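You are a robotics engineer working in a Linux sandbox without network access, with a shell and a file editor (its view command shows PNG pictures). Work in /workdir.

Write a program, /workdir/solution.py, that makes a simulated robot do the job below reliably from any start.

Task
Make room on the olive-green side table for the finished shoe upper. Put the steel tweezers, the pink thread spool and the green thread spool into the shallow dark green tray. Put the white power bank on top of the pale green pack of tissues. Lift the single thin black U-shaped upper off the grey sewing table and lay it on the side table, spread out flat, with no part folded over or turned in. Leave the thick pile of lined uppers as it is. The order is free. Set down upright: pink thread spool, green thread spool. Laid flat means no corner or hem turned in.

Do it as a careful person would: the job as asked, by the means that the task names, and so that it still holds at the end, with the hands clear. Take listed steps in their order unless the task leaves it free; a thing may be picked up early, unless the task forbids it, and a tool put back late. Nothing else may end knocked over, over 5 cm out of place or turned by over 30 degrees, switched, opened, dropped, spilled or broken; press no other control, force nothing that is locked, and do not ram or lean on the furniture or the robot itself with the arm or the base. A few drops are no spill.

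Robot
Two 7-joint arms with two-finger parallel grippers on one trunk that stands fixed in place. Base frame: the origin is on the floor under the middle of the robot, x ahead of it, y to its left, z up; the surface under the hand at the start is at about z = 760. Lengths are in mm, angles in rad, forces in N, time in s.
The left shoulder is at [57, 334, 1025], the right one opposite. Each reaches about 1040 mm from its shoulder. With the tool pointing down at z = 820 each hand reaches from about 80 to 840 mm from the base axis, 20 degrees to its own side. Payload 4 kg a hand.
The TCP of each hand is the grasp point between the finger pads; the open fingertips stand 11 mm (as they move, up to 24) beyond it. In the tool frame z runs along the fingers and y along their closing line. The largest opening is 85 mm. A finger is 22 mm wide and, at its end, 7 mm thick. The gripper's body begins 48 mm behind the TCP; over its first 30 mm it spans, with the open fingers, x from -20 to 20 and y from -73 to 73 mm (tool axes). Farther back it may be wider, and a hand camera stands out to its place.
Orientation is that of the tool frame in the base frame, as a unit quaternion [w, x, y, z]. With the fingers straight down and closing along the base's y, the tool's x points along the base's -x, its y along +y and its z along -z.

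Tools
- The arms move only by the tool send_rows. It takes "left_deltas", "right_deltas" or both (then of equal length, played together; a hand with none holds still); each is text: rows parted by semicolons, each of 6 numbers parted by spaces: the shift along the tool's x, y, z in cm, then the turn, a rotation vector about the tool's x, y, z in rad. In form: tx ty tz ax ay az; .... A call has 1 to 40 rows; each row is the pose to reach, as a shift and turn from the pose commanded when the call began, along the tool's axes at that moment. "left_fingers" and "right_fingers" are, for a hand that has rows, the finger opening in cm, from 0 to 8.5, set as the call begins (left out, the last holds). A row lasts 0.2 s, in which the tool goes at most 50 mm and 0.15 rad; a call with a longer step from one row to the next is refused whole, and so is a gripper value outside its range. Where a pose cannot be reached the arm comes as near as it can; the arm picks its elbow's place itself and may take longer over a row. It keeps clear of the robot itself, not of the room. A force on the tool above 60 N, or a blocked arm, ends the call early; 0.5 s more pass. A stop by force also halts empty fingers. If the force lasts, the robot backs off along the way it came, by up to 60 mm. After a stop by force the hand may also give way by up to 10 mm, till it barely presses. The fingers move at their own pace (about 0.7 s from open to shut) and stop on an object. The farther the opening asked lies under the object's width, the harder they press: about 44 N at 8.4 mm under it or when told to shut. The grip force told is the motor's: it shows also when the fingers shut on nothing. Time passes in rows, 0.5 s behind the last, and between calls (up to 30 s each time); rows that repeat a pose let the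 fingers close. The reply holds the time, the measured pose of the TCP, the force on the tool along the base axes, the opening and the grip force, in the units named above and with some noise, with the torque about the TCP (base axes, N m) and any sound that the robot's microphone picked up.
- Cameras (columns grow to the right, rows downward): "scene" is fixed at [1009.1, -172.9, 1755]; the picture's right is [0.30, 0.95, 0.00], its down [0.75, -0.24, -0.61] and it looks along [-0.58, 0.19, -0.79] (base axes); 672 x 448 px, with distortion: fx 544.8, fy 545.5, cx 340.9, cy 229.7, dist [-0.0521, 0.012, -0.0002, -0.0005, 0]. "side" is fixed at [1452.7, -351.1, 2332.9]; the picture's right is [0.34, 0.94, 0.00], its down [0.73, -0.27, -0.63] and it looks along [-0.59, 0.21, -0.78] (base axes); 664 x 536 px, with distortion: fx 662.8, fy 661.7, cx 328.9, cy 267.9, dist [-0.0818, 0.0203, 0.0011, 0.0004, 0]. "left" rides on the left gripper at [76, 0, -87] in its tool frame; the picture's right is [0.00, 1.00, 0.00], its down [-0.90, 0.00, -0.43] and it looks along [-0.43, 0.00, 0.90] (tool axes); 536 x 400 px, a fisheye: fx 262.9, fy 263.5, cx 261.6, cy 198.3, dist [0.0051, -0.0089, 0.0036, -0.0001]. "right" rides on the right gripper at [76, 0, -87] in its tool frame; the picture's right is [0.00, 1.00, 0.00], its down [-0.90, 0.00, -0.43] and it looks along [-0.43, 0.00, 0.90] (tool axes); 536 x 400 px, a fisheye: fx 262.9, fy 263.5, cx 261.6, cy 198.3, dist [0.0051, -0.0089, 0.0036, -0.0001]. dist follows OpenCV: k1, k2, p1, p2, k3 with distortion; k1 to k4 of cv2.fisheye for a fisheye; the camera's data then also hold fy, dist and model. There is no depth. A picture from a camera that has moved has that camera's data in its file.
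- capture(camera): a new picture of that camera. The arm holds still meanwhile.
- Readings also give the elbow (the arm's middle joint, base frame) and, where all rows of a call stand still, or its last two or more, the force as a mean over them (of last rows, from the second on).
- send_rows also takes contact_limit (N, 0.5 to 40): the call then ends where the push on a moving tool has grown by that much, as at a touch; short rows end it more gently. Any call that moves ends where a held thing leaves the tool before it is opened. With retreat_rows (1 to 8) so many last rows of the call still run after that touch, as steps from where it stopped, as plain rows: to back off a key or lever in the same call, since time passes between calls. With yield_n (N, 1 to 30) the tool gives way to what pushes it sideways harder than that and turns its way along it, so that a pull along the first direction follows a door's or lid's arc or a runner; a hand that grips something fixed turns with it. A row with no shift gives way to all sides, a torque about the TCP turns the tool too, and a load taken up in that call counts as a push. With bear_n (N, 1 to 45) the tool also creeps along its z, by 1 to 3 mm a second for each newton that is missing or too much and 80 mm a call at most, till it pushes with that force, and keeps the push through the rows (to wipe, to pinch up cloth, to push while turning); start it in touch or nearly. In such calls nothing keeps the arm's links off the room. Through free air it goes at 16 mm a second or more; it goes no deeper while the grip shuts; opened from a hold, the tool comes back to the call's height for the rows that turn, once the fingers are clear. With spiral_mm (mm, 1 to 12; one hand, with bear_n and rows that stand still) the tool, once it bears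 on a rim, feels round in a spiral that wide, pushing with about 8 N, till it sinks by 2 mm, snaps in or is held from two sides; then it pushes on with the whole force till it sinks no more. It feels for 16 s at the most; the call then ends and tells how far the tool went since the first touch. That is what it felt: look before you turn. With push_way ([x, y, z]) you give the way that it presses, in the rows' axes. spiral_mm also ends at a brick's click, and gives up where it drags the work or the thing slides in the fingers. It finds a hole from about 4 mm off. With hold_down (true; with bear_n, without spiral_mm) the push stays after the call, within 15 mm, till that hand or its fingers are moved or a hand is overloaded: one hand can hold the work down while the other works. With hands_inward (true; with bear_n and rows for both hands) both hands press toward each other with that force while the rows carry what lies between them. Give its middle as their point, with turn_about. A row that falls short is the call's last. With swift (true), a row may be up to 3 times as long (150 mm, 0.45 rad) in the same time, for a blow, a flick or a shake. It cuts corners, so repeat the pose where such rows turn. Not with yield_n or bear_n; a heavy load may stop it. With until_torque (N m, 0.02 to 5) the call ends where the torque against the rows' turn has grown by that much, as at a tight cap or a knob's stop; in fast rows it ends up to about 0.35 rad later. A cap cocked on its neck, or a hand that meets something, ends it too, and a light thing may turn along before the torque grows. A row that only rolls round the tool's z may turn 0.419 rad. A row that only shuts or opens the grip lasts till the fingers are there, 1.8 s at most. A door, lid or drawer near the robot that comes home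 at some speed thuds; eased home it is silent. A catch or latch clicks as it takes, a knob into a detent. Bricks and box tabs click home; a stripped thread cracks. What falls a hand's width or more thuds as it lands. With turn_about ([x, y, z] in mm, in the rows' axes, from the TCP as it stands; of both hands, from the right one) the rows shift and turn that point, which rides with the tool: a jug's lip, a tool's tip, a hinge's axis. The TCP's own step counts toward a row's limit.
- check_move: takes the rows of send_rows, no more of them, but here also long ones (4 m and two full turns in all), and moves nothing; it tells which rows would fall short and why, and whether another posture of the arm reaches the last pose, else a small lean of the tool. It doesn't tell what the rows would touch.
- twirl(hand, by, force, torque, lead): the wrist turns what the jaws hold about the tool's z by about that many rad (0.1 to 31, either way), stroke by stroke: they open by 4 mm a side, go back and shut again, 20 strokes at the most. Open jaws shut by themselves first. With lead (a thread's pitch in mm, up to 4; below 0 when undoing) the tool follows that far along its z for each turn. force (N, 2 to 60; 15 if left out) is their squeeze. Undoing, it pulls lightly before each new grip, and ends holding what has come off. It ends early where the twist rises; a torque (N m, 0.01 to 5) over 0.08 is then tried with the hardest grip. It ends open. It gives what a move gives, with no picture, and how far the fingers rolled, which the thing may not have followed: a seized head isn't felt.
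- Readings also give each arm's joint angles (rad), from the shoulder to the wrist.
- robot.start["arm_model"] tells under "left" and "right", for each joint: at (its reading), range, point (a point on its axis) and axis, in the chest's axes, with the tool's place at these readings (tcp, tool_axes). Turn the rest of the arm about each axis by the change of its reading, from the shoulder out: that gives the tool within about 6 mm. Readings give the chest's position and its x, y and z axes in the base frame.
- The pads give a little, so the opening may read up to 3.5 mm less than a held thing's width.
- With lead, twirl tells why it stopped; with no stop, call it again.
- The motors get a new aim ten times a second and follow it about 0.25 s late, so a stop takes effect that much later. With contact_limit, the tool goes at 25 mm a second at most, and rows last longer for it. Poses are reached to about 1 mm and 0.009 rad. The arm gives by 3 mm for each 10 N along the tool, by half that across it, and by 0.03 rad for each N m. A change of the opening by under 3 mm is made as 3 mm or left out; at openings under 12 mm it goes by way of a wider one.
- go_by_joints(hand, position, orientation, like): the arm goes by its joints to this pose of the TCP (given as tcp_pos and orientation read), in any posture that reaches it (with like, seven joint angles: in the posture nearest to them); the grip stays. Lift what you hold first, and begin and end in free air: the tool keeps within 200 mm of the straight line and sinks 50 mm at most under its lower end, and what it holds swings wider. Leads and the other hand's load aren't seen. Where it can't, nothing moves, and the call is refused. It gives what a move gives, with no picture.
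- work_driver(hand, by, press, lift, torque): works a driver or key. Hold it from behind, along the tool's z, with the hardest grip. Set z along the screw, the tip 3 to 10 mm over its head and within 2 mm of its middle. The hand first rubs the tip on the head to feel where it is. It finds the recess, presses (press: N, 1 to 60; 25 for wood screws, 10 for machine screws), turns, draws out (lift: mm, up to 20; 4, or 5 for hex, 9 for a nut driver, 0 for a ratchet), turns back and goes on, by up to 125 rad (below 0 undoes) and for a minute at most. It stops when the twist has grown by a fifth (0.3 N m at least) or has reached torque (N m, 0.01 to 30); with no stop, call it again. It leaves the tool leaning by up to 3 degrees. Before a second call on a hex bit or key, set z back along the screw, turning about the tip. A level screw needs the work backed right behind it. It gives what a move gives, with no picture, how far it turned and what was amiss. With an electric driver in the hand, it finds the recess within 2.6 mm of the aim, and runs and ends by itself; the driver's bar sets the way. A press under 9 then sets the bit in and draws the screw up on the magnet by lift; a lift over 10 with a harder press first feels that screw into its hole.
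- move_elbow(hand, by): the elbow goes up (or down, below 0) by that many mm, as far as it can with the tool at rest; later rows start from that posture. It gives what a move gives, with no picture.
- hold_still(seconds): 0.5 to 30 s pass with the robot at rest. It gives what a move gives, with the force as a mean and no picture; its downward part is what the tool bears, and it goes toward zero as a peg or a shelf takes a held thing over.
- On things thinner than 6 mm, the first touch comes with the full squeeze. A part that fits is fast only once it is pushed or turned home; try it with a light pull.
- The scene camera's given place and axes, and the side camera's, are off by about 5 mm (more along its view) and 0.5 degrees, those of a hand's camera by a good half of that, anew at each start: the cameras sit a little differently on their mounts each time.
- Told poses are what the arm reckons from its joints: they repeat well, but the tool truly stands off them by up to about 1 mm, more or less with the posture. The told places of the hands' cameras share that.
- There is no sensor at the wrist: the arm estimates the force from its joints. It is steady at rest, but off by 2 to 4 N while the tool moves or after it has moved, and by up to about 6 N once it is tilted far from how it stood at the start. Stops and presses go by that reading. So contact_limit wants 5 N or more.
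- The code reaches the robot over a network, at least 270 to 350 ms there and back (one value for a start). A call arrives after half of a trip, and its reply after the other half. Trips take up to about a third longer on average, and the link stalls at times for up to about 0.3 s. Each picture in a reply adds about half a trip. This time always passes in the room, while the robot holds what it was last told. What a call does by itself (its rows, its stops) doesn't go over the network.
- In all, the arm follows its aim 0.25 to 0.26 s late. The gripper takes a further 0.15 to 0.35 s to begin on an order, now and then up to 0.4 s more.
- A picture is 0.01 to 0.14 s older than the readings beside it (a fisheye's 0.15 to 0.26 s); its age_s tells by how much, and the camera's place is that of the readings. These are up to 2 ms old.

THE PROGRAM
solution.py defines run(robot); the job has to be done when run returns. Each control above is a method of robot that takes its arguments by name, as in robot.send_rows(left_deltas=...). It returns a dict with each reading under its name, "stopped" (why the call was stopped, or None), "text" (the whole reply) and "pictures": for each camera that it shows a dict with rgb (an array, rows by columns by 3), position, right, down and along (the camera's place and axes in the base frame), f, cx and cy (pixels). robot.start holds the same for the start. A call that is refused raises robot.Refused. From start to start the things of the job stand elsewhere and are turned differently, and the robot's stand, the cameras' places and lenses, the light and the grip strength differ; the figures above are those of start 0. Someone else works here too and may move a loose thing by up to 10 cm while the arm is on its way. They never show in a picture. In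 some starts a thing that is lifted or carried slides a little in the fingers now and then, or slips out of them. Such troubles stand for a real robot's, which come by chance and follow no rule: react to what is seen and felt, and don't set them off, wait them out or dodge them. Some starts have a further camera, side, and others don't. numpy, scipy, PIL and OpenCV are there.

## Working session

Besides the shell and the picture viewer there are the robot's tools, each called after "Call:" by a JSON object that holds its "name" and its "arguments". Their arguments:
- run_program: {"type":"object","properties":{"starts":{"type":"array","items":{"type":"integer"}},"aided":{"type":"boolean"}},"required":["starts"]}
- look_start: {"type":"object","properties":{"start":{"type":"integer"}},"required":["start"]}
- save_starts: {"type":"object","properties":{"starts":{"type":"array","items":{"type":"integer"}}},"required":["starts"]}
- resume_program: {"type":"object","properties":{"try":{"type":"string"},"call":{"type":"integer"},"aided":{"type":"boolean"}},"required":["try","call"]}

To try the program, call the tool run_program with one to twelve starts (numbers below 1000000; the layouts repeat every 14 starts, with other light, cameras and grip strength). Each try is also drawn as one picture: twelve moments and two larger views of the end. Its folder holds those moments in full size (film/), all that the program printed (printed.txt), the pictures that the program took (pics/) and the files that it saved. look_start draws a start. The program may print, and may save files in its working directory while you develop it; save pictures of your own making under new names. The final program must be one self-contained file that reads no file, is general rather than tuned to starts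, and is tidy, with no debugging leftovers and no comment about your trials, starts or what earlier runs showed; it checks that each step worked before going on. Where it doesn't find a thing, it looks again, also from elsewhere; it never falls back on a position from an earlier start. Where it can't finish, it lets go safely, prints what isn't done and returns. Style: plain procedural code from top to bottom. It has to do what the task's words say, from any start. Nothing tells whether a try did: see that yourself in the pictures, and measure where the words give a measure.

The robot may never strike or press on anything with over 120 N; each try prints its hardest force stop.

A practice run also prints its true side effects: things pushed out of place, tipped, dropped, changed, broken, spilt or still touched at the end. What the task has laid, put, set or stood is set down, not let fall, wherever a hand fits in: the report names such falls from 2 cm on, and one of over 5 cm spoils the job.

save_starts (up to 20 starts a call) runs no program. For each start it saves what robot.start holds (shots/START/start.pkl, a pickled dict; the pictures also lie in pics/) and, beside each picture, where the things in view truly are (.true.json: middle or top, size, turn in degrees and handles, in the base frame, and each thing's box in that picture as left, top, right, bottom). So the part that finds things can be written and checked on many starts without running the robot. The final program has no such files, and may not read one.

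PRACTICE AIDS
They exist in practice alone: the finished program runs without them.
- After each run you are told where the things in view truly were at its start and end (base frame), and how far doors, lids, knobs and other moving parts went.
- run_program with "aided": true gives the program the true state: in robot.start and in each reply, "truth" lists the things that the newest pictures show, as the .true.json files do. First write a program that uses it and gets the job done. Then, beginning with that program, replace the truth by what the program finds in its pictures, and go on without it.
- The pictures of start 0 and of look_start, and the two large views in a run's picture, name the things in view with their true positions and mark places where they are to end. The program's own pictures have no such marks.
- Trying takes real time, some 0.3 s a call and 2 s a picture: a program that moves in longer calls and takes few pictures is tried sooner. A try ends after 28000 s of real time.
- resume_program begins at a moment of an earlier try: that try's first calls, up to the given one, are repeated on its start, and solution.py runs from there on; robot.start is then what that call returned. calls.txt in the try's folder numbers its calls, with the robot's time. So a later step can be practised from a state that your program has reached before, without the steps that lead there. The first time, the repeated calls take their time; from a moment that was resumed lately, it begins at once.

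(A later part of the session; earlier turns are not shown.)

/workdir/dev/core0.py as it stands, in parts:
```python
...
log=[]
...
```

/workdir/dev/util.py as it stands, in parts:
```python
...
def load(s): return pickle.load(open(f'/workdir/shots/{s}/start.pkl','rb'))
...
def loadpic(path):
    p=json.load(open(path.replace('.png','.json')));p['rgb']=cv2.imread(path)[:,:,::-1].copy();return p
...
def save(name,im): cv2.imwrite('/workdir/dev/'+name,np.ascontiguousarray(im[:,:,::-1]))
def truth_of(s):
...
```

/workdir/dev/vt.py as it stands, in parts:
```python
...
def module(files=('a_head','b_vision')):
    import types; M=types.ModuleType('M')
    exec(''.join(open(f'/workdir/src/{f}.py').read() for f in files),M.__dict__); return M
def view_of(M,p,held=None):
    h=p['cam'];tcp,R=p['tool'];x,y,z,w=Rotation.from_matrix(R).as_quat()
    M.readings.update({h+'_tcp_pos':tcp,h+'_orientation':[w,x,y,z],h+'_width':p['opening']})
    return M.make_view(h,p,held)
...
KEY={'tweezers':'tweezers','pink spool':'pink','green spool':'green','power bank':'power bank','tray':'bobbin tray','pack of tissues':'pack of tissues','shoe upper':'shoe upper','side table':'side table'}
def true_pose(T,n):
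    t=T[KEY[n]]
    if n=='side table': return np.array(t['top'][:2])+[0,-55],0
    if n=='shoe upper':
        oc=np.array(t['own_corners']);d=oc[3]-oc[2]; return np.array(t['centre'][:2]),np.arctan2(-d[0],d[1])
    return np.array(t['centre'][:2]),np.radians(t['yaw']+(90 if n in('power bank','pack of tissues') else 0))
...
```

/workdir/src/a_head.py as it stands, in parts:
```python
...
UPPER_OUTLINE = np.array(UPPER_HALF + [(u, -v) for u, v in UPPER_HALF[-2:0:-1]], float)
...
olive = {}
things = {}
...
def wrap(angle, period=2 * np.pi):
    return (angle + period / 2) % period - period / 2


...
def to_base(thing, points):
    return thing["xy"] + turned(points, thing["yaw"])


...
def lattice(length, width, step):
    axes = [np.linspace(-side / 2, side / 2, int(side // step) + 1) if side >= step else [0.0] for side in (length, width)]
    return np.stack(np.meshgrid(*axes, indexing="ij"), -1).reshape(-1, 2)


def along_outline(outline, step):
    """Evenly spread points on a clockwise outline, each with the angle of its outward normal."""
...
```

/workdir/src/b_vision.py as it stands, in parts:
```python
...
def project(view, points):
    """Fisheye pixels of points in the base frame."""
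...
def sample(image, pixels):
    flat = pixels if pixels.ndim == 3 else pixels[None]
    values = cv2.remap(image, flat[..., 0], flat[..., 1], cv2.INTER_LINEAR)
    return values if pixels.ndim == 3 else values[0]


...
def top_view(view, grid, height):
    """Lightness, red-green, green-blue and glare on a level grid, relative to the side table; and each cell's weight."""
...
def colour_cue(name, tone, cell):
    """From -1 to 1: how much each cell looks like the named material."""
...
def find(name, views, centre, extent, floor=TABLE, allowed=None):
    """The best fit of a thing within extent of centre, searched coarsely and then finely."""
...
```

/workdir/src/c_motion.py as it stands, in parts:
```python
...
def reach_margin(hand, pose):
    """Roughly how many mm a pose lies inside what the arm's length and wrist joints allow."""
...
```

```bash
cd /workdir; cat src/e_job.py; cat dev/build.sh dev/trace.py dev/bx.sh; cat dev/x5.py; cat dev/xbase.py
```

```text
# ---------------------------------------------------------------- the small things

def holds(hand, name):
    return 0.4 * GRIP[name][1] < readings[hand + "_width"] < GRIP[name][1] + 6


def held_block(name):
    """Corners of a box round a held thing, in the tool frame."""
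    length, width, height = SIZE[name]
    bottom = tip_length(GRIP[name][1]) + GRIP[name][2]
    return [(x, y, z) for x, y in rectangle(length + 14, width + 8) for z in (bottom + 3, bottom - height - 4)]


def make_way_for(robot, hand):
    park(robot, [other for other in HANDS if other != hand])


def close_look(robot, hand, name):
    """Looks for a thing under the hand, if need be from another side too; gives the view that shows it, or None."""
    for second in (False, True):
        if second:
            pose = pose_of(hand)
            ahead = bearing(hand, pose)
            travel(robot, hand, np.r_[pose[:2], HOVER + 50, pose[3] + np.copysign(1.2, ahead - pose[3]), max(pose[4], 0)])
        view = look(robot, hand)
        if refresh(name, view) is not None:
            return view
    return None


def approach(robot, name):
    """Brings a hand over a thing till a close look agrees with the plan; gives that plan, or None."""
    looked = None
    for _ in range(5):
        plan = best_plan(name)
        if plan is None:
            return None
        hand, grasp = plan[1:3]
        off = np.abs(grasp - pose_of(hand))
        if looked == hand and np.hypot(*off[:2]) < 15 and (off[3] < 0.6 and off[4] < 0.1 or pose_of(hand)[2] > HOVER + 25):
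            return plan
        make_way_for(robot, hand)
        travel(robot, hand, at_height(grasp, HOVER), opening=85)
        view, looked = close_look(robot, hand, name), hand
        if view is None:
            lose(name)
            return None
        for other in LOOSE:
            if other != name and other in things and np.linalg.norm(things[other]["xy"] - grasp[:2]) < 200:
                note(spot(other, [view], things[other]["xy"], 110, -LENIENCE))
    return None


def take(robot, hand, name, grasp):
    """Goes down round a thing, grips it and lifts it; tells whether it came along."""
    move(robot, {hand: [at_height(grasp, HOVER - 10), at_height(grasp, grasp[2] + 50)]}, 25, GRIP[name][0])
    met = lower(robot, hand, grasp[2] if name == TWEEZERS else grasp[2] - 9, grasp[2] - (6 if name == TWEEZERS else 0))
    if pose_of(hand)[2] < grasp[2] + 10:
        if met:
            send(robot, {hand: [raised(pose_of(hand), 1.5)] * 2})
        stay(robot, hand, 2, 0)
        if holds(hand, name) and not move(robot, {hand: [raised(grasp, LIFT)]}, 15) and holds(hand, name):
            return True
    return False


def let_go(robot, hand, opening):
    """Opens the fingers, goes straight up and turns the camera to look down."""
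    stay(robot, hand, 2, opening)
    pose = pose_of(hand)
    pose[2] = max(pose[2], HOVER)
    move(robot, {hand: [pose]}, 20)
    move(robot, {hand: [np.r_[pose[:4], pose[4] if pose[4] < 0.5 else 0]]}, opening=85)


def carry(robot, hand, name, grasp, kind):
    """Carries a held thing over its place, looking for that anew; gives the pose to set it down at, or None if stopped."""
    level = grasp[2] + LIFT
    for rise in (0, 60, 60, 100, None):
        drop = rise is not None and kind(name, hand, grasp[4])
        if not drop:
            kind = halfway_drop
            drop = kind(name, hand, grasp[4]) or (0, grasp)
        if travel(robot, hand, at_height(drop[1], level + (rise or 0)), 30, height=level) or not holds(hand, name):
            return None
        if kind is not final_drop:
            return drop[1]
        moved = refresh(DESTINATION[name], look(robot, hand, held_block(name)))
        drop = moved is not None and moved < 12 and kind(name, hand, grasp[4])
        if drop:
            return None if travel(robot, hand, at_height(drop[1], level), 20, height=level) else drop[1]


def shift(robot, name):
    """One attempt to bring a thing to its place, or nearer to it; ends with a look at where it came to lie."""
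    plan = approach(robot, name)
    if plan is None:
        return
    _, hand, grasp, kind = plan
    opening = GRIP[name][0]
    if take(robot, hand, name, grasp):
        drop = carry(robot, hand, name, grasp, kind)
        if holds(hand, name):
            lowest = grasp[2] - things[name]["floor"] + TABLE - 10
            lower(robot, hand, grasp[2] if drop is None else drop[2], lowest)
            opening = GRIP[name][1] + 16
    let_go(robot, hand, opening)
    ruled_out.pop(name, None)
    things[name]["xy"] = pose_of(hand)[:2]
    view = close_look(robot, hand, name)
    if view is None:
        del things[name]
    elif outside_by(things[DESTINATION[name]], things[name]["xy"]) < 0:
        refresh(DESTINATION[name], view)


def clear_side_table(robot):
    attempts = dict.fromkeys(LOOSE, 0)
    while True:
        waiting = [name for name in LOOSE if not in_place(name) and attempts[name] < 6]
        if not waiting:
            return
        missing = [name for name in dict.fromkeys([DESTINATION[name] for name in waiting] + waiting) if name not in things]
        if missing:
            search(robot, missing)
        plans = {name: name in things and DESTINATION[name] in things and best_plan(name) for name in waiting}
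        for name in waiting:
            if not plans[name]:
                attempts[name] += 3
        if any(plans.values()):
            name = max(filter(plans.get, plans), key=lambda name: plans[name][0] - 5 * attempts[name] + 8 * (name == TWEEZERS))
            attempts[name] += 1
            shift(robot, name)


# ---------------------------------------------------------------- the shoe upper

def upper_in_place():
    return UPPER in things and things[UPPER]["score"] > 0.85 and outside_by(things[SIDE_TABLE], to_base(things[UPPER], UPPER_OUTLINE)).max() < -30


def pinch_pose(hand):
    upper = things[UPPER]
    xy = to_base(upper, (-110, 0))
    ahead = bearing(hand, xy)
    for pitch in PITCHES:
        pose = np.r_[xy, TABLE + 25, ahead + wrap(upper["yaw"] - ahead), pitch]
        if reach_margin(hand, pose) > 0:
            return pose


def move_upper(robot):
    hand = "left"
    make_way_for(robot, hand)
    for _ in range(3):
        pinch = pinch_pose(hand)
        over = at_height(pinch, 960)
        over[4] = 0.3
        travel(robot, hand, over, opening=85)
        moved = refresh(UPPER, look(robot, hand))
        if moved is None:
            return
        if moved < 25:
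            break
    pinch = pinch_pose(hand)
    move(robot, {hand: [at_height(pinch, TABLE + 90), at_height(pinch, TABLE + 50)]}, 25, 40)
    lower(robot, hand, pinch[2], pinch[2] - 8)
    stay(robot, hand, 5, bear_n=8)
    stay(robot, hand, 8, 0, bear_n=8)
    table = things[SIDE_TABLE]

    def laying(forward, z):
        return np.r_[to_base(table, (forward, 30)), z, table["yaw"], 0]

    top = np.r_[to_base(things[UPPER], (-50, 0)) + (0, 90), 1050, pinch[3], 0]
    if not move(robot, {hand: [raised(pinch, 40), top]}, 20) and not travel(robot, hand, laying(95, 1050), 25):
        if not move(robot, {hand: [laying(95, 1010), laying(45, 960), laying(-35, 890), laying(-125, 797)]}, 12):
            lower(robot, hand, TABLE + 26, TABLE + 20)
    let_go(robot, hand, 45)
    travel(robot, hand, laying(-40, 1010), opening=85)
    fit = spot(UPPER, [look(robot, hand)], table["xy"], 200)
    if fit:
        note(fit)


def run(robot):
    readings.update(robot.start)
    for hand, sense in zip(HANDS, (-1, 1)):
        place, axes = measured(hand)
        aim[hand] = place, axes, bearing(hand, place) + sense * readings[hand + "_joint angles"][6]
    survey(robot)
    clear_side_table(robot)
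    move_upper(robot)
    park(robot, HANDS)
    undone = [name for name in LOOSE if not in_place(name)] + [UPPER] * (not upper_in_place())
    print("Not done: " + ", ".join(undone) if undone else "All done.")
#!/bin/bash
# build.sh [final]
cd /workdir; cat src/[a-z]_*.py > solution.py; [ "$1" = final ] || cat dev/trace.py >> solution.py; python -m py_compile solution.py && rm -rf __pycache__; wc -l solution.py


# ======== development tracing (not part of the final program)
import pickle, time, functools
np.set_printoptions(suppress=True, linewidth=220, precision=2)
_log, _out, _truth = [], None, []
def _say(*a):
    global _out
    if _out is None: _out = open('out.txt', 'w', buffering=1)
    print('%6.1f' % readings.get('time', 0), *a, file=_out)
def _fmt(v):
    if isinstance(v, dict) and 'xy' in v: return '<%s %.0f,%.0f yaw %.0f%s%s s%.2f v%.2f>' % (v['name'][:6], *v['xy'], np.degrees(v['yaw']), ' LYING' * v['lying'], ' hi' * (v['floor'] > 765), v.get('score', 0), v.get('seen', 0))
    if isinstance(v, np.ndarray): return '[' + ' '.join(('%.0f' if abs(x) > 7 else '%.2f') % x for x in v.ravel()[:7]) + ']'
    if isinstance(v, (float, np.floating)): return '%.1f' % v
    if isinstance(v, (tuple, list)): return '(' + ' '.join(map(_fmt, v)) + ')'
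    if callable(v): return getattr(v, '__name__', '?')
    if isinstance(v, dict): return 'view' if 'rgb' in v else '{..}'
    return str(v) if isinstance(v, (str, int, bool, np.bool_, type(None))) else ''
def _trace(name, args=True, state=False):
    if name not in globals(): return
    f = globals()[name]
    @functools.wraps(f)
    def g(*a, **k):
        r = f(*a, **k)
        h = next((x for x in a if isinstance(x, str) and x in HANDS), None)
        _say(name, *([_fmt(x) for x in a if not (isinstance(x, list) and x and isinstance(x[0], dict))] if args else [a[0]]), '->', _fmt(r),
             *(['| z %.1f w %.1f F' % (readings[h + '_tcp_pos'][2], readings[h + '_width']), readings[h + '_contact_force']] if state and h else []))
        return r
    globals()[name] = g
_look = look
def look(robot, hand, held=None):
    r = robot.capture(camera=hand); v = make_view(hand, r['pictures'][hand], held); v['truth'] = r.get('truth'); _truth[:] = r.get('truth') or []
    q = {k: x for k, x in v.items() if k != 'clear'}
    q.update(rgb=cv2.imencode('.png', v['rgb'])[1], held=held, time=readings['time'], things={n: dict(t) for n, t in things.items()}, mounts=dict(mounts), olive=dict(olive))
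    _log.append(q); pickle.dump(_log, open('log.pkl', 'wb'))
    _say('look#%d' % (len(_log) - 1), hand, _fmt(pose_of(hand)))
    return v
_send = send
def send(robot, rows, opening=None, **o):
    r = _send(robot, rows, opening, **o)
    for h, p in rows.items():
        e = np.linalg.norm(measured(h)[0] - p[-1][:3])
        if (r and not ('contact_limit' in o and 'touch' in r.lower() + 'touch' and 'left' not in r.lower().replace('left hand', '').replace('left arm', ''))) or (e > 4 and not r and 'bear_n' not in o):
            _say('!! send', h, 'err %.0f' % e, _fmt(p[-1]), 'w', readings[h + '_width'], r, '|', ' '.join(l for l in readings['text'].split('\n') if not l.startswith(('left_', 'right_', 'time', 'chest', 'truth')))[:260] if not r else '')
    return r
_KEY = {TWEEZERS: 'tweezers', PINK: 'thread spool', GREEN: 'thread spool', BANK: 'power bank', TRAY: 'bobbin tray', PACK: 'pack of tissues', UPPER: 'shoe upper'}
_spot = spot
def spot(name, views, centre, extent, lenience=0.0):
    f = _spot(name, views, centre, extent, 9)
    ok = f and f['score'] > LEAST_SCORE[name] - lenience
    ts = [t for v in views for t in (v.get('truth') or []) if t['name'] == _KEY[name]]
    t = min(ts, key=lambda t: np.linalg.norm(np.array(t['centre'][:2]) - (f['xy'] if f else centre)), default=None)
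    e = '' if t is None else 'true %s' % t['centre'] if not ok else 'err %+.0f %+.0f' % tuple(f['xy'] - t['centre'][:2])
    if t and name == UPPER: e += ' open %s top %s' % (t['lies_open'], t['top_z'])
    if t and t.get('tilt', 0) > 3: e += ' tilt %s' % t['tilt']
    if lenience >= 0 or (ok and t and np.linalg.norm(f['xy'] - t['centre'][:2]) > 6): _say('  spot', '' if ok else 'NONE ' + name, _fmt(f), e)
    return f if ok else None
for _n in ('approach', 'search', 'lose', 'flatness', 'stand_up'): _trace(_n)
for _n in ('take', 'carry', 'lower', 'stay', 'pinch_up'): _trace(_n, state=True)
_run = run
def run(robot):
    try:
        _run(robot)
    finally:
        _say('end cpu %.0f' % time.process_time(), *[_fmt(t) for t in things.values()])
#!/bin/bash
cd /workdir; cat src/[a-z]_*.py dev/trace.py dev/xbase.py dev/$1.py > solution.py; python -m py_compile solution.py && rm -rf __pycache__
def xresume(robot):
    readings.update(robot.start)
    for hand, sense in zip(HANDS, (-1, 1)):
        place, axes = measured(hand)
        aim[hand] = place, axes, bearing(hand, place) + sense * readings[hand + "_joint angles"][6]
    xsee(robot, 'side'); park(robot, HANDS)
def up(robot, h): send(robot, {h: [raised(pose_of(h), z) for z in (5, 12, 22, 30)]}); move(robot, {h: [at_height(pose_of(h), 810)]})
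def rep(robot, tag, cam='left'):
    r = xsee(robot, cam); c = np.array(things[UPPER]['t']['own_corners'])
    _say('RES', tag, r, 'toe %.0f heel %.0f' % (np.linalg.norm(c[0] - c[1]), np.linalg.norm(c[2] - c[3])))
def spread(robot, h, steps, F=6):
    lower(robot, h, TABLE + 26, TABLE + 20); stay(robot, h, 3, bear_n=F)
    for o in steps: stay(robot, h, 3, o, bear_n=F)
    up(robot, h)

def laying(left, z): return np.r_[to_base(things[SIDE_TABLE], (-15, left)), z, 0, 0]
def xpinch(robot, h, u=-100, op=60, F=10):
    U = things[UPPER]; p = np.r_[to_base(U, (u, 0)), TABLE + 2 + tip_length(op), wrap(U['yaw'] - np.pi / 2), 0]
    travel(robot, h, raised(p, 14), opening=op, height=850)
    lower(robot, h, p[2], p[2] - 8)
    stay(robot, h, 4, bear_n=F); stay(robot, h, 8, 0, bear_n=F)
    send(robot, {h: [raised(pose_of(h), z) for z in (5, 12, 22, 32, 40)]})
    s = move(robot, {h: [np.r_[to_base(U, (-60, 0)) + (0, 120 * (U['xy'][1] < 200)), 1045, p[3], 0]]}, 25)
    _say('RES lifted', readings['left_width'], s)

def pics(robot, h, tag):
    U = things[UPPER]; xsee(robot, 'left'); U = things[UPPER]
    toe = to_base(U, (-130, 0))
    travel(robot, h, np.r_[toe + (-20, 0), 850, 0, -0.4], opening=85, height=850); robot.capture(camera='left')
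    travel(robot, h, np.r_[U['xy'] + (-50, 0), 960, 0, 0]); rep(robot, tag)
def run(robot):
    xresume(robot); h = 'left'
    xpinch(robot, h, -92, 60); travel(robot, h, laying(270, 1030), 25)
    move(robot, {h: [laying(150, 965), laying(0, 850), laying(-70, 797)]}, 16)
    stay(robot, h, 2, 60); up(robot, h); pics(robot, h, 'plain')
    U = things[UPPER]; p = np.r_[to_base(U, (-102, 0)), 800, wrap(U['yaw'] - np.pi / 2), 0]
    travel(robot, h, p, opening=30, height=850); spread(robot, h, (42, 54, 66)); pics(robot, h, 'stroked')
    xpinch(robot, h, -88, 55, 12); travel(robot, h, laying(270, 1030), 25)
    move(robot, {h: [laying(150, 965), laying(0, 850), laying(-70, 797)]}, 16)
    spread(robot, h, (25, 45, 60, 75)); pics(robot, h, 'spread')


def xinit(robot):
    readings.update(robot.start)
    for hand, sense in zip(HANDS, (-1, 1)):
        place, axes = measured(hand)
        aim[hand] = place, axes, bearing(hand, place) + sense * readings[hand + "_joint angles"][6]
    xtruth(robot.start['truth'])
    move(robot, {h: route(h, PARK[h], 1090) for h in HANDS})
def xtruth(tr):
    sp = [PINK, GREEN]
    for t in tr:
        n = {v: k for k, v in _KEY.items()}.get(t['name'], t['name'])
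        if t['name'] == 'thread spool': n = sp.pop(0)
        if n == SIDE_TABLE: things[n] = dict(name=n, xy=np.array(t['top'][:2]) + (14, -50), yaw=0., lying=False, floor=TABLE)
        elif n == UPPER:
            oc = np.array(t['own_corners']); d = oc[3] - oc[2]
            things[n] = dict(name=n, xy=np.array(t['centre'][:2]), yaw=np.arctan2(-d[0], d[1]), lying=False, floor=TABLE, t=t)
        elif n in SIZE: things[n] = dict(name=n, xy=np.array(t['centre'][:2]), yaw=np.radians(t['yaw'] + (90 if n in (BANK, PACK) else 0)), lying=t['tilt'] > 45, floor=TABLE)
def xsee(robot, cam='scene'):
    xtruth(robot.capture(camera=cam)['truth']); t = things[UPPER]['t']
    return 'c %s top %s open %s' % (t['centre'], t['top_z'], t['lies_open'])
def extra(): return ' '.join(l for l in readings['text'].split('\n') if not l.startswith(('left_', 'right_', 'time', 'chest', 'truth')))[:200]
```

```bash
cd /workdir; ls runs | tail -30; cat dev/lv.py dev/util.py; cat start0/pics/000_scene.true.json 2>/dev/null | head -c 3000; ls shots/0 shots/0/pics
```

```text
002_start0
003_start0
004_start1
004_start16
004_start4
004_start5
005_start1
005_start16
005_start20
005_start23
005_start4
005_start5
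008_start0
009_start0
009_start1
009_start2
010_start2
011_start2
012_start2
013_start2
014_start2
import sys;sys.path.insert(0,'/workdir/dev')
import util as U,cv2,glob,os,numpy as np
def runname(r): return os.path.basename(sorted(glob.glob(f'/workdir/runs/{r}*'))[0])
if __name__=='__main__':
    ims=[]
    for a in sys.argv[2:]:
        if ':' in a: r,a=a.split(':');L=U.loadlog(runname(r))
        im=L[int(a)]['rgb'].copy();cv2.putText(im,f'{r}:{a}',(4,14),0,0.5,(255,0,0),1);ims.append(im)
    U.save('m.png',U.grid(ims,int(sys.argv[1])))
import pickle,cv2,json,numpy as np
def load(s): return pickle.load(open(f'/workdir/shots/{s}/start.pkl','rb'))
def project(p,P):
    d=np.asarray(P,float)-np.asarray(p['position'])
    x=d@np.asarray(p['right']);y=d@np.asarray(p['down']);z=d@np.asarray(p['along'])
    k=p['dist']
    if p['model']=='fisheye':
        r=np.hypot(x,y)+1e-9;t=np.arctan2(r,z);t2=t*t
        td=t*(1+t2*(k[0]+t2*(k[1]+t2*(k[2]+t2*k[3]))))
        a=x/r*td;b=y/r*td
    else:
        z=np.maximum(z,1e-3);a0=x/z;b0=y/z;r2=a0*a0+b0*b0
        g=1+r2*(k[0]+r2*(k[1]+r2*k[4]))
        a=a0*g+2*k[2]*a0*b0+k[3]*(r2+2*a0*a0);b=b0*g+k[2]*(r2+2*b0*b0)+2*k[3]*a0*b0
    return np.stack([p['f']*a+p['cx'],p['fy']*b+p['cy']],-1)
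def ortho(p,x0,x1,y0,y1,z,res):
    X,Y=np.meshgrid(np.arange(x0,x1,res),np.arange(y0,y1,res),indexing='ij')
    uv=project(p,np.stack([X,Y,np.full_like(X,z,dtype=float)],-1)).astype(np.float32)
    return cv2.remap(p['rgb'],uv[...,0],uv[...,1],cv2.INTER_CUBIC)
def loadpic(path):
    p=json.load(open(path.replace('.png','.json')));p['rgb']=cv2.imread(path)[:,:,::-1].copy();return p
def loadlog(run):
    L=pickle.load(open(f'/workdir/runs/{run}/log.pkl','rb'))
    for p in L: p['rgb']=cv2.imdecode(p['rgb'],1)
    return L
def grid(ims,cols):
    h=max(i.shape[0] for i in ims);w=max(i.shape[1] for i in ims);o=[]
    for i in ims:
        c=np.zeros((h,w,3),np.uint8);c[:i.shape[0],:i.shape[1]]=i if i.ndim==3 else i[...,None];o.append(c)
    while len(o)%cols:o.append(np.zeros_like(o[0]))
    return np.vstack([np.hstack(o[i:i+cols]) for i in range(0,len(o),cols)])
def save(name,im): cv2.imwrite('/workdir/dev/'+name,np.ascontiguousarray(im[:,:,::-1]))
def truth_of(s):
    T={}; sp=[]
    for c in ('scene','side','left','right'):
        try: th=json.load(open(f'/workdir/shots/{s}/pics/000_{c}.true.json'))['things']
        except FileNotFoundError: continue
        l=[t for t in th if t['name']=='thread spool']
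        if len(l)==2: sp=l
        for t in th: T[t['name']]=t
    T['pink'],T['green']=sp
    return T
shots/0:
pics
start.pkl

shots/0/pics:
000_left.json
000_left.png
000_left.true.json
000_right.json
000_right.png
000_right.true.json
000_scene.json
000_scene.png
000_scene.true.json
000_side.json
000_side.png
000_side.true.json
```

View /workdir/start0/pics/000_scene.png

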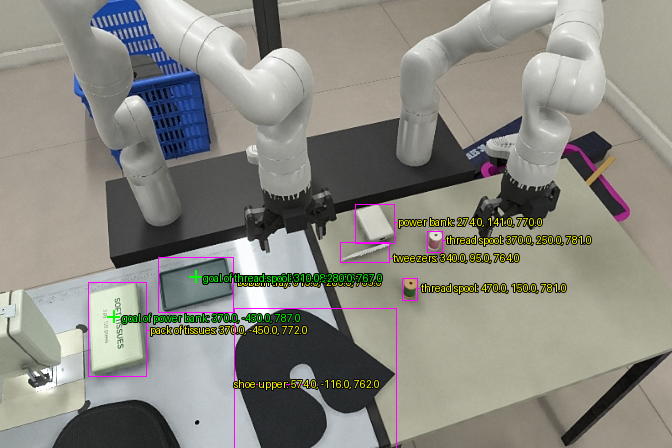

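```bash
cd /workdir; grep -h "RES\|!!" runs/013_start2/out.txt runs/014_start2/out.txt | cut -c1-220; python - <<'E'
import json
t=json.load(open('/workdir/shots/0/pics/000_side.true.json'))
print({k:v for k,v in t.items() if k!='things'})
for x in t['things']:
    print({k:v for k,v in x.items() if k not in('box',)})
E
cat dev/tp.py
```

```text
 235.6 !! send left err 9 [582 -102 827 -1.24 0.01] w 5.1 None | left joints allow a turn about the tool's z of: [2.793, -3.84]
 239.0 RES lifted 5.1 None
 245.8 RES hang c [576.0, 630.0, 936.0] top 1040.0 open 0.22 [[474.0, 621.0, 1011.0], [600.0, 589.0, 1013.0], [724.0, 648.0, 841.0], [448.0, 647.0, 817.0]]
 253.3 RES down c [574.0, 414.0, 765.0] top 789.0 open 1.0 [[475.0, 335.0, 767.0], [597.0, 295.0, 769.0], [723.0, 514.0, 762.0], [440.0, 532.0, 762.0]]
 271.1 RES (0, 'released') c [571.0, 439.0, 762.0] top 766.0 open 1.0 toe 150 heel 294
 284.4 !! send left err 6 [570 331 827 -0.03 0.01] w 4.1 None | left joints allow a turn about the tool's z of: [3.84, -4.014]
 287.6 RES lifted 4.1 None
 291.0 RES hang c [577.0, 630.0, 935.0] top 1036.0 open 0.27 [[476.0, 619.0, 1011.0], [600.0, 589.0, 1011.0], [727.0, 621.0, 840.0], [445.0, 640.0, 817.0]]
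 298.4 RES down c [576.0, 414.0, 765.0] top 789.0 open 1.0 [[476.0, 336.0, 768.0], [599.0, 297.0, 767.0], [726.0, 512.0, 762.0], [444.0, 533.0, 762.0]]
 306.6 RES (1, 'released') c [577.0, 422.0, 762.0] top 767.0 open 1.0 toe 148 heel 293
 322.4 !! send left err 6 [574 333 827 -0.06 0.01] w 4.9 None | left joints allow a turn about the tool's z of: [3.84, -4.014]
 325.6 RES lifted 4.9 None
 329.0 RES hang c [568.0, 617.0, 956.0] top 1048.0 open 0.23 [[480.0, 620.0, 1040.0], [588.0, 592.0, 1010.0], [689.0, 556.0, 851.0], [434.0, 644.0, 853.0]]
 336.5 RES down c [587.0, 391.0, 769.0] top 801.0 open 0.97 [[479.0, 334.0, 793.0], [586.0, 300.0, 768.0], [757.0, 447.0, 762.0], [477.0, 529.0, 762.0]]
 353.6 RES (2, 'released') c [580.0, 421.0, 762.0] top 767.0 open 1.0 toe 146 heel 295
 367.2 !! send left err 5 [566 297 827 -0.12 0.00] w 2.4 None | left joints allow a turn about the tool's z of: [3.84, -4.014]
 370.4 RES lifted 2.4 None
 373.8 RES hang c [580.0, 619.0, 900.0] top 1040.0 open 0.12 [[477.0, 623.0, 975.0], [612.0, 623.0, 1040.0], [729.0, 627.0, 800.0], [450.0, 619.0, 777.0]]
 381.2 RES down c [588.0, 439.0, 773.0] top 826.0 open 0.9 [[480.0, 374.0, 762.0], [612.0, 324.0, 793.0], [750.0, 510.0, 812.0], [458.0, 574.0, 762.0]]
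 389.2 RES (3, 'released') c [589.0, 446.0, 771.0] top 824.0 open 0.98 toe 150 heel 301
 232.9 !! send left err 8 [590 -99 827 -1.23 0.01] w 4.1 None | left joints allow a turn about the tool's z of: [2.618, -3.84]
 236.3 RES lifted 3.5 None
 261.6 RES plain c [575.0, 404.0, 762.0] top 771.0 open 1.0 toe 143 heel 298
 282.2 RES stroked c [573.0, 418.0, 762.0] top 767.0 open 1.0 toe 147 heel 296
 295.2 !! send left err 8 [572 330 827 -0.05 0.01] w 4.1 None | left joints allow a turn about the tool's z of: [3.84, -4.014]
 298.4 RES lifted 4.1 None
 329.2 RES spread c [577.0, 407.0, 762.0] top 767.0 open 1.0 toe 150 heel 288
{'time_s': 0.0}
{'name': 'tweezers', 'centre': [340.0, 95.0, 764.0], 'size': [120.0, 9.0, 8.0], 'yaw': -85.0, 'tilt': 0, 'foot_top_z': [760.0, 767.0]}
{'name': 'bobbin tray', 'centre': [310.0, -280.0, 765.0], 'size': [150.0, 100.0, 11.0], 'yaw': -90.0, 'tilt': 0, 'foot_top_z': [760.0, 771.0]}
{'name': 'thread spool', 'centre': [370.0, 250.0, 781.0], 'size': [28.0, 28.0, 43.0], 'yaw': -90.0, 'tilt': 0, 'foot_top_z': [760.0, 803.0]}
{'name': 'thread spool', 'centre': [470.0, 150.0, 781.0], 'size': [28.0, 28.0, 43.0], 'yaw': -90.0, 'tilt': 0, 'foot_top_z': [760.0, 803.0]}
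{'name': 'power bank', 'centre': [274.0, 141.0, 770.0], 'size': [62.0, 95.0, 20.0], 'yaw': -87.0, 'tilt': 0, 'foot_top_z': [760.0, 780.0]}
{'name': 'pack of tissues', 'centre': [370.0, -450.0, 772.0], 'size': [100.0, 185.0, 24.0], 'yaw': -90.0, 'tilt': 0, 'foot_top_z': [760.0, 784.0]}
{'name': 'shoe upper', 'centre': [574.0, -116.0, 762.0], 'corners': [[727.0, -216.0, 762.0], [631.0, 57.0, 762.0], [430.0, -99.0, 762.0], [490.0, -229.0, 762.0]], 'top_z': 762.0, 'own_corners': [[463.0, -53.0, 762.0], [459.0, -208.0, 762.0], [727.0, -216.0, 762.0], [631.0, 57.0, 762.0]], 'lies_open': 1.0}
{'name': 'side table', 'top': [470.0, 400.0, 760.0], 'size': [540.0, 480.0], 'yaw': -90.0}
from vt import *
M=module(('a_head','b_vision','c_motion','d_plan','e_job'))
seen=set()
for s in range(60):
    st=U.load(s);T=U.truth_of(s);M.things.clear()
    try:
        for n in KEY:
            xy,yaw=true_pose(T,n);M.things[n]=dict(name=n,xy=np.array(xy,float)+((14,5) if n=='side table' else 0),yaw=yaw,lying=False,floor=760.)
    except KeyError as e: print(s,'no',e);continue
    k=tuple(M.things['tray']['xy'])+tuple(M.things['tweezers']['xy'])
    if k in seen: continue
    seen.add(k)
    M.pose_of=lambda h:np.array(M.PARK[h],float)
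    t=time.time();o=[]
    for n in M.LOOSE:
        p=M.best_plan(n)
        o.append('%s %s'%(n[:4],'NONE' if p is None else '%3.0f %s %+.1f %s'%(p[0],p[1][0],p[2][4],p[3].__name__[:4])))
    pp=M.pinch_pose('left')
    print(s,' | '.join(o),'pinch',None if pp is None else pp[4],'t=%.1f'%(time.time()-t))
```

```bash
cd /workdir; cat dev/vt.py | head -40; cat > dev/tp2.py <<'E'
from vt import *
M=module(('a_head','b_vision','c_motion','d_plan','e_job'))
for s in range(14):
    T=U.truth_of(s);M.things.clear()
    for n in KEY:
        xy,yaw=true_pose(T,n);M.things[n]=dict(name=n,xy=np.array(xy,float)+((14,5) if n=='side table' else 0),yaw=yaw,lying=False,floor=760.)
    u=M.things[M.UPPER]; xy=M.to_base(u,(-100,0))
    print(s,u['xy'],round(np.degrees(u['yaw'])),M.things['side table']['xy'],[round(M.reach_margin('left',np.r_[xy,783,M.wrap(u['yaw']-np.pi/2),p])) for p in (0,.1,.2,.3)],[round(M.reach_margin('left',np.r_[xy,880,M.wrap(u['yaw']-np.pi/2),p])) for p in (0,.1,.2,.3)], 'lay', [round(M.reach_margin('left',np.r_[M.to_base(M.things['side table'],(x,300)),1030,0,0])) for x in (-15,-30,-45)])
E
cd dev; python tp2.py
```

```text
import sys,time;sys.path.insert(0,'/workdir/dev')
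import util as U, numpy as np, cv2
from scipy.spatial.transform import Rotation
np.set_printoptions(precision=1,suppress=True,linewidth=220)
def module(files=('a_head','b_vision')):
    import types; M=types.ModuleType('M')
    exec(''.join(open(f'/workdir/src/{f}.py').read() for f in files),M.__dict__); return M
def view_of(M,p,held=None):
    h=p['cam'];tcp,R=p['tool'];x,y,z,w=Rotation.from_matrix(R).as_quat()
    M.readings.update({h+'_tcp_pos':tcp,h+'_orientation':[w,x,y,z],h+'_width':p['opening']})
    return M.make_view(h,p,held)
def start_view(M,st,h):
    M.readings.update(st); return M.make_view(h,st['pictures'][h])
KEY={'tweezers':'tweezers','pink spool':'pink','green spool':'green','power bank':'power bank','tray':'bobbin tray','pack of tissues':'pack of tissues','shoe upper':'shoe upper','side table':'side table'}
def true_pose(T,n):
    t=T[KEY[n]]
    if n=='side table': return np.array(t['top'][:2])+[0,-55],0
    if n=='shoe upper':
        oc=np.array(t['own_corners']);d=oc[3]-oc[2]; return np.array(t['centre'][:2]),np.arctan2(-d[0],d[1])
    return np.array(t['centre'][:2]),np.radians(t['yaw']+(90 if n in('power bank','pack of tissues') else 0))
def err(M,f,T):
    xy,yaw=true_pose(T,f['name']);d=f['xy']-xy
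    dy=0 if 'spool' in f['name'] else np.degrees(M.wrap(f['yaw']-yaw,np.pi*(2 if f['name']=='shoe upper' else 1)))
    return '%s(%+.0f,%+.0f,%+.0f)%s%.2f'%(f['name'][:4],d[0],d[1],dy,'L' if f['lying'] else ' ',f['score'])
if __name__=='__main__':
  M=module()
  for s in [1,4,5,16,20,23]:
    L=U.loadlog(f'005_start{s}');st=U.load(s);T=U.truth_of(s);M.mounts.clear()
    for h in M.HANDS: M.calibrate(h,[start_view(M,st,h)]+[view_of(M,p) for p in L[:4] if p['cam']==h])
    V=[view_of(M,p) for p in L]
    t=time.time()
    print(s,M.mounts['left']-M.CAMERA_MOUNT,M.mounts['right']-M.CAMERA_MOUNT)
    print('  survey',*[err(M,M.find(n,V[:4],(520,50) if n!='side table' else (520,340),(330,700) if n!='side table' else 130),T) for n in KEY],'t=%.1f'%(time.time()-t))
    names=['tweezers','pink spool','green spool','power bank','tray','pack of tissues','shoe upper']
    t=time.time()
    print('  close ',*[err(M,M.find(n,[v],true_pose(T,n)[0]+5,40),T) for n,v in zip(names,V[4:])],'t=%.1f'%(time.time()-t))
    M.mounts.clear()
    print('  nocal ',*[err(M,M.find(n,[v],true_pose(T,n)[0]+5,40),T) for n,v in zip(names,V[4:])])
0 [ 574. -116.] 19 [484. 350.] [85, 113, 141, 169] [67, 95, 124, 152] lay [123, 133, 143]
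1 [ 574. -166.] 19 [484. 300.] [46, 75, 104, 133] [30, 59, 88, 117] lay [147, 158, 168]
2 [674. -67.] 19 [584. 400.] [47, 74, 99, 125] [31, 57, 83, 109] lay [26, 37, 48]
3 [574. -66.] 19 [484. 400.] [121, 149, 177, 204] [103, 130, 158, 185] lay [95, 105, 115]
4 [ 674. -166.] 19 [584. 300.] [-20, 8, 36, 63] [-35, -7, 21, 48] lay [73, 84, 96]
5 [674. -67.] 19 [584. 400.] [47, 74, 99, 125] [31, 57, 83, 109] lay [26, 37, 48]
6 [ 574. -166.] 19 [484. 300.] [46, 75, 104, 133] [30, 59, 88, 117] lay [147, 158, 168]
7 [674. -67.] 19 [584. 400.] [47, 74, 99, 125] [31, 57, 83, 109] lay [26, 37, 48]
8 [ 674. -117.] 19 [584. 350.] [14, 42, 68, 95] [-1, 26, 53, 79] lay [51, 62, 73]
9 [ 574. -166.] 19 [484. 300.] [46, 75, 104, 133] [30, 59, 88, 117] lay [147, 158, 168]
10 [ 624. -117.] 19 [534. 350.] [50, 78, 106, 133] [34, 61, 89, 116] lay [88, 99, 109]
11 [ 674. -117.] 19 [584. 350.] [14, 42, 68, 95] [-1, 26, 53, 79] lay [51, 62, 73]
12 [ 624. -117.] 19 [534. 350.] [50, 78, 106, 133] [34, 61, 89, 116] lay [88, 99, 109]
13 [ 624. -117.] 19 [534. 350.] [50, 78, 106, 133] [34, 61, 89, 116] lay [88, 99, 109]
```

```bash
cd /workdir; ls runs/012_start2/pics runs/013_start2/pics runs/014_start2/pics | tr '\n' ' ' | head -c 3500; echo; f=$(ls runs/013_start2/pics/*left.json | tail -1); cat $f; tail -5 runs/013_start2/calls.txt; cat dev/x4.py | tail -15
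```

```text
runs/012_start2/pics: 115_side.json 115_side.png 137_left.json 137_left.png 147_left.json 147_left.png 171_left.json 171_left.png 177_left.json 177_left.png 197_left.json 197_left.png 205_left.json 205_left.png 216_left.json 216_left.png 227_left.json 227_left.png  runs/013_start2/pics: 115_side.json 115_side.png 127_scene.json 127_scene.png 130_scene.json 130_scene.png 141_left.json 141_left.png 150_scene.json 150_scene.png 153_scene.json 153_scene.png 158_left.json 158_left.png 167_scene.json 167_scene.png 170_scene.json 170_scene.png 180_left.json 180_left.png 189_scene.json 189_scene.png 192_scene.json 192_scene.png 197_left.json 197_left.png  runs/014_start2/pics: 115_side.json 115_side.png 133_left.json 133_left.png 135_left.json 135_left.png 137_left.json 137_left.png 147_left.json 147_left.png 149_left.json 149_left.png 151_left.json 151_left.png 172_left.json 172_left.png 174_left.json 174_left.png 176_left.json 176_left.png 
{"position": [609.3, 429.5, 1086.5], "right": [-0.0022, -1.0, 0.002], "down": [-0.9042, 0.0029, 0.4272], "along": [-0.4272, -0.001, -0.9042], "f": 262.9, "cx": 261.6, "cy": 198.3, "fy": 263.5, "dist": [0.0051, -0.0089, 0.0036, -0.0001], "model": "fisheye", "age_s": 0.186}161 383.5 s send_rows
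162 385.1 s send_rows
163 386.7 s send_rows
164 389.2 s send_rows
165 389.5 s capture
    lower(robot, h, p[2], p[2] - 8)
    stay(robot, h, 4, bear_n=F); stay(robot, h, 8, 0, bear_n=F)
    send(robot, {h: [raised(pose_of(h), z) for z in (5, 12, 22, 32, 40)]})
    s = move(robot, {h: [np.r_[to_base(U, (-60, 0)) + (0, 120 * (U['xy'][1] < 200)), 1045, p[3], 0]]}, 25)
    _say('RES lifted', readings['left_width'], s)
def run(robot):
    xresume(robot); h = 'left'
    for V, (u, op) in enumerate([(-100, 60), (-108, 55), (-90, 70), (-125, 60)]):
        xpinch(robot, h, u, op); travel(robot, h, laying(220, 1045), 25)
        _say('RES hang', xsee(robot, 'scene'), things[UPPER]['t']['own_corners'])
        s = move(robot, {h: [laying(210, 1000), laying(120, 930), laying(10, 860), laying(-70, 797)]}, 16)
        _say('RES down', xsee(robot, 'scene'), things[UPPER]['t']['own_corners'])
        if V % 2 == 0: spread(robot, h, (25, 45, 60, 75))
        else: stay(robot, h, 2, 60); up(robot, h)
        travel(robot, h, np.r_[to_base(things[SIDE_TABLE], (-50, 30)), 1000, 0, 0], opening=85); rep(robot, (V, 'released'))
```

```bash
cd /workdir; cat > dev/tu.py <<'E'
from vt import *
import glob
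M=module()
def picview(path):
    p=U.loadpic(path); d,a,r=np.array(p['down']),np.array(p['along']),np.array(p['right'])
    z=-0.4272*d+0.9042*a; x=-0.9042*d-0.4272*a; R=np.c_[x,r,z]
    p.update(cam='left',tool=(np.array(p['position'])-R@M.CAMERA_MOUNT,R),opening=85.)
    return view_of(M,p)
def ellipse(n): return cv2.getStructuringElement(cv2.MORPH_ELLIPSE,(n,n))
if __name__=='__main__':
  M.things['side table']=dict(name='side table',xy=np.array([584.,400]),yaw=0.,lying=False,floor=760.)
  ims=[]
  for f in sorted(glob.glob('/workdir/runs/01[234]_start2/pics/*left.png')):
    v=picview(f)
    if v['tcp'][2]<940: continue
    if 'left' not in M.olive:
        P=np.c_[M.lattice(300,100,10)+(560,660),np.full(31*11,760.)]; M.olive['left']=np.log(np.median(M.sample(v['rgb'],M.project(v,P)),0)+8).astype(np.float32)
    fit=M.find('shoe upper',[v],(580,400),150)
    grid=M.lattice(500,500,2).reshape(251,251,2)+fit['xy']
    tone,w=M.top_view(v,grid,762)
    b=(M.colour_cue('black',tone,2)>0)&(w>0)
    d=cv2.distanceTransform((~b).astype(np.uint8),cv2.DIST_L2,5)*2
    pts=M.to_base(fit,M.along_outline(M.UPPER_OUTLINE,4)[0]); ij=np.round((pts-grid[0,0])/2).astype(int)
    miss=d[ij[:,0],ij[:,1]]; seen=w[ij[:,0],ij[:,1]]>0
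    print(f[14:],'score %.2f seen %.2f'%(fit['score'],fit['seen']),'miss %.0f'%miss[seen].max(),'area %.3f'%(b.sum()*4/cv2.contourArea(M.UPPER_OUTLINE.astype(np.float32))))
    im=M.sample(v['rgb'],M.project(v,np.dstack([grid,np.full((251,251),762)]))).copy(); im[ij[:,0],ij[:,1]]=(255,0,0); im[w==0]//=2; ims.append(im)
  U.save('m.png',U.grid(ims,6))
E
cd dev; python tu.py
```

```text
012_start2/pics/216_left.png score 0.30 seen 1.00 miss 125 area 0.648
012_start2/pics/227_left.png score 0.25 seen 0.94 miss 140 area 0.541
013_start2/pics/141_left.png score 0.96 seen 1.00 miss 6 area 0.987
013_start2/pics/158_left.png score 0.92 seen 0.98 miss 15 area 0.977
013_start2/pics/180_left.png score 0.90 seen 0.95 miss 12 area 0.966
013_start2/pics/197_left.png score 0.71 seen 0.95 miss 72 area 0.851
014_start2/pics/137_left.png score 0.89 seen 0.92 miss 16 area 0.943
014_start2/pics/151_left.png score 0.92 seen 0.92 miss 11 area 0.953
014_start2/pics/176_left.png score 0.93 seen 0.92 miss 10 area 0.957
```

View /workdir/dev/m.png

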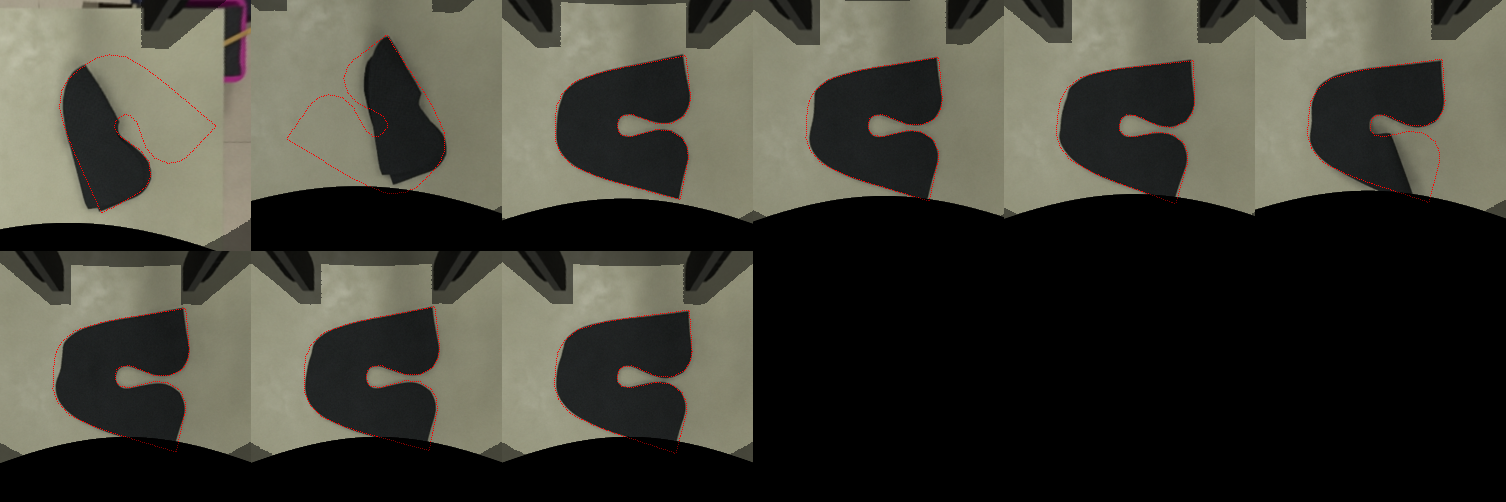

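```bash
cd /workdir/dev; cat > enh.py <<'E'
import sys;sys.path.insert(0,'/workdir/dev')
import util as U,cv2,numpy as np
def enh(f,crop=None,k=2):
    im=cv2.imread(f).astype(np.float32).mean(2); im=cv2.GaussianBlur(im,(0,0),1.2)
    d=im[im<70]; lo,hi=np.percentile(d,[2,93])
    o=np.clip((im-lo)/(hi-lo+4)*220+15,0,255).astype(np.uint8)
    return o
if __name__=='__main__':
    U.save('m.png',U.grid([enh(f) for f in sys.argv[2:]],int(sys.argv[1])))
E
R=/workdir/runs/014_start2/pics; python enh.py 3 $R/133_left.png $R/135_left.png $R/147_left.png $R/149_left.png $R/172_left.png $R/174_left.png
```

```text
(no output)
```

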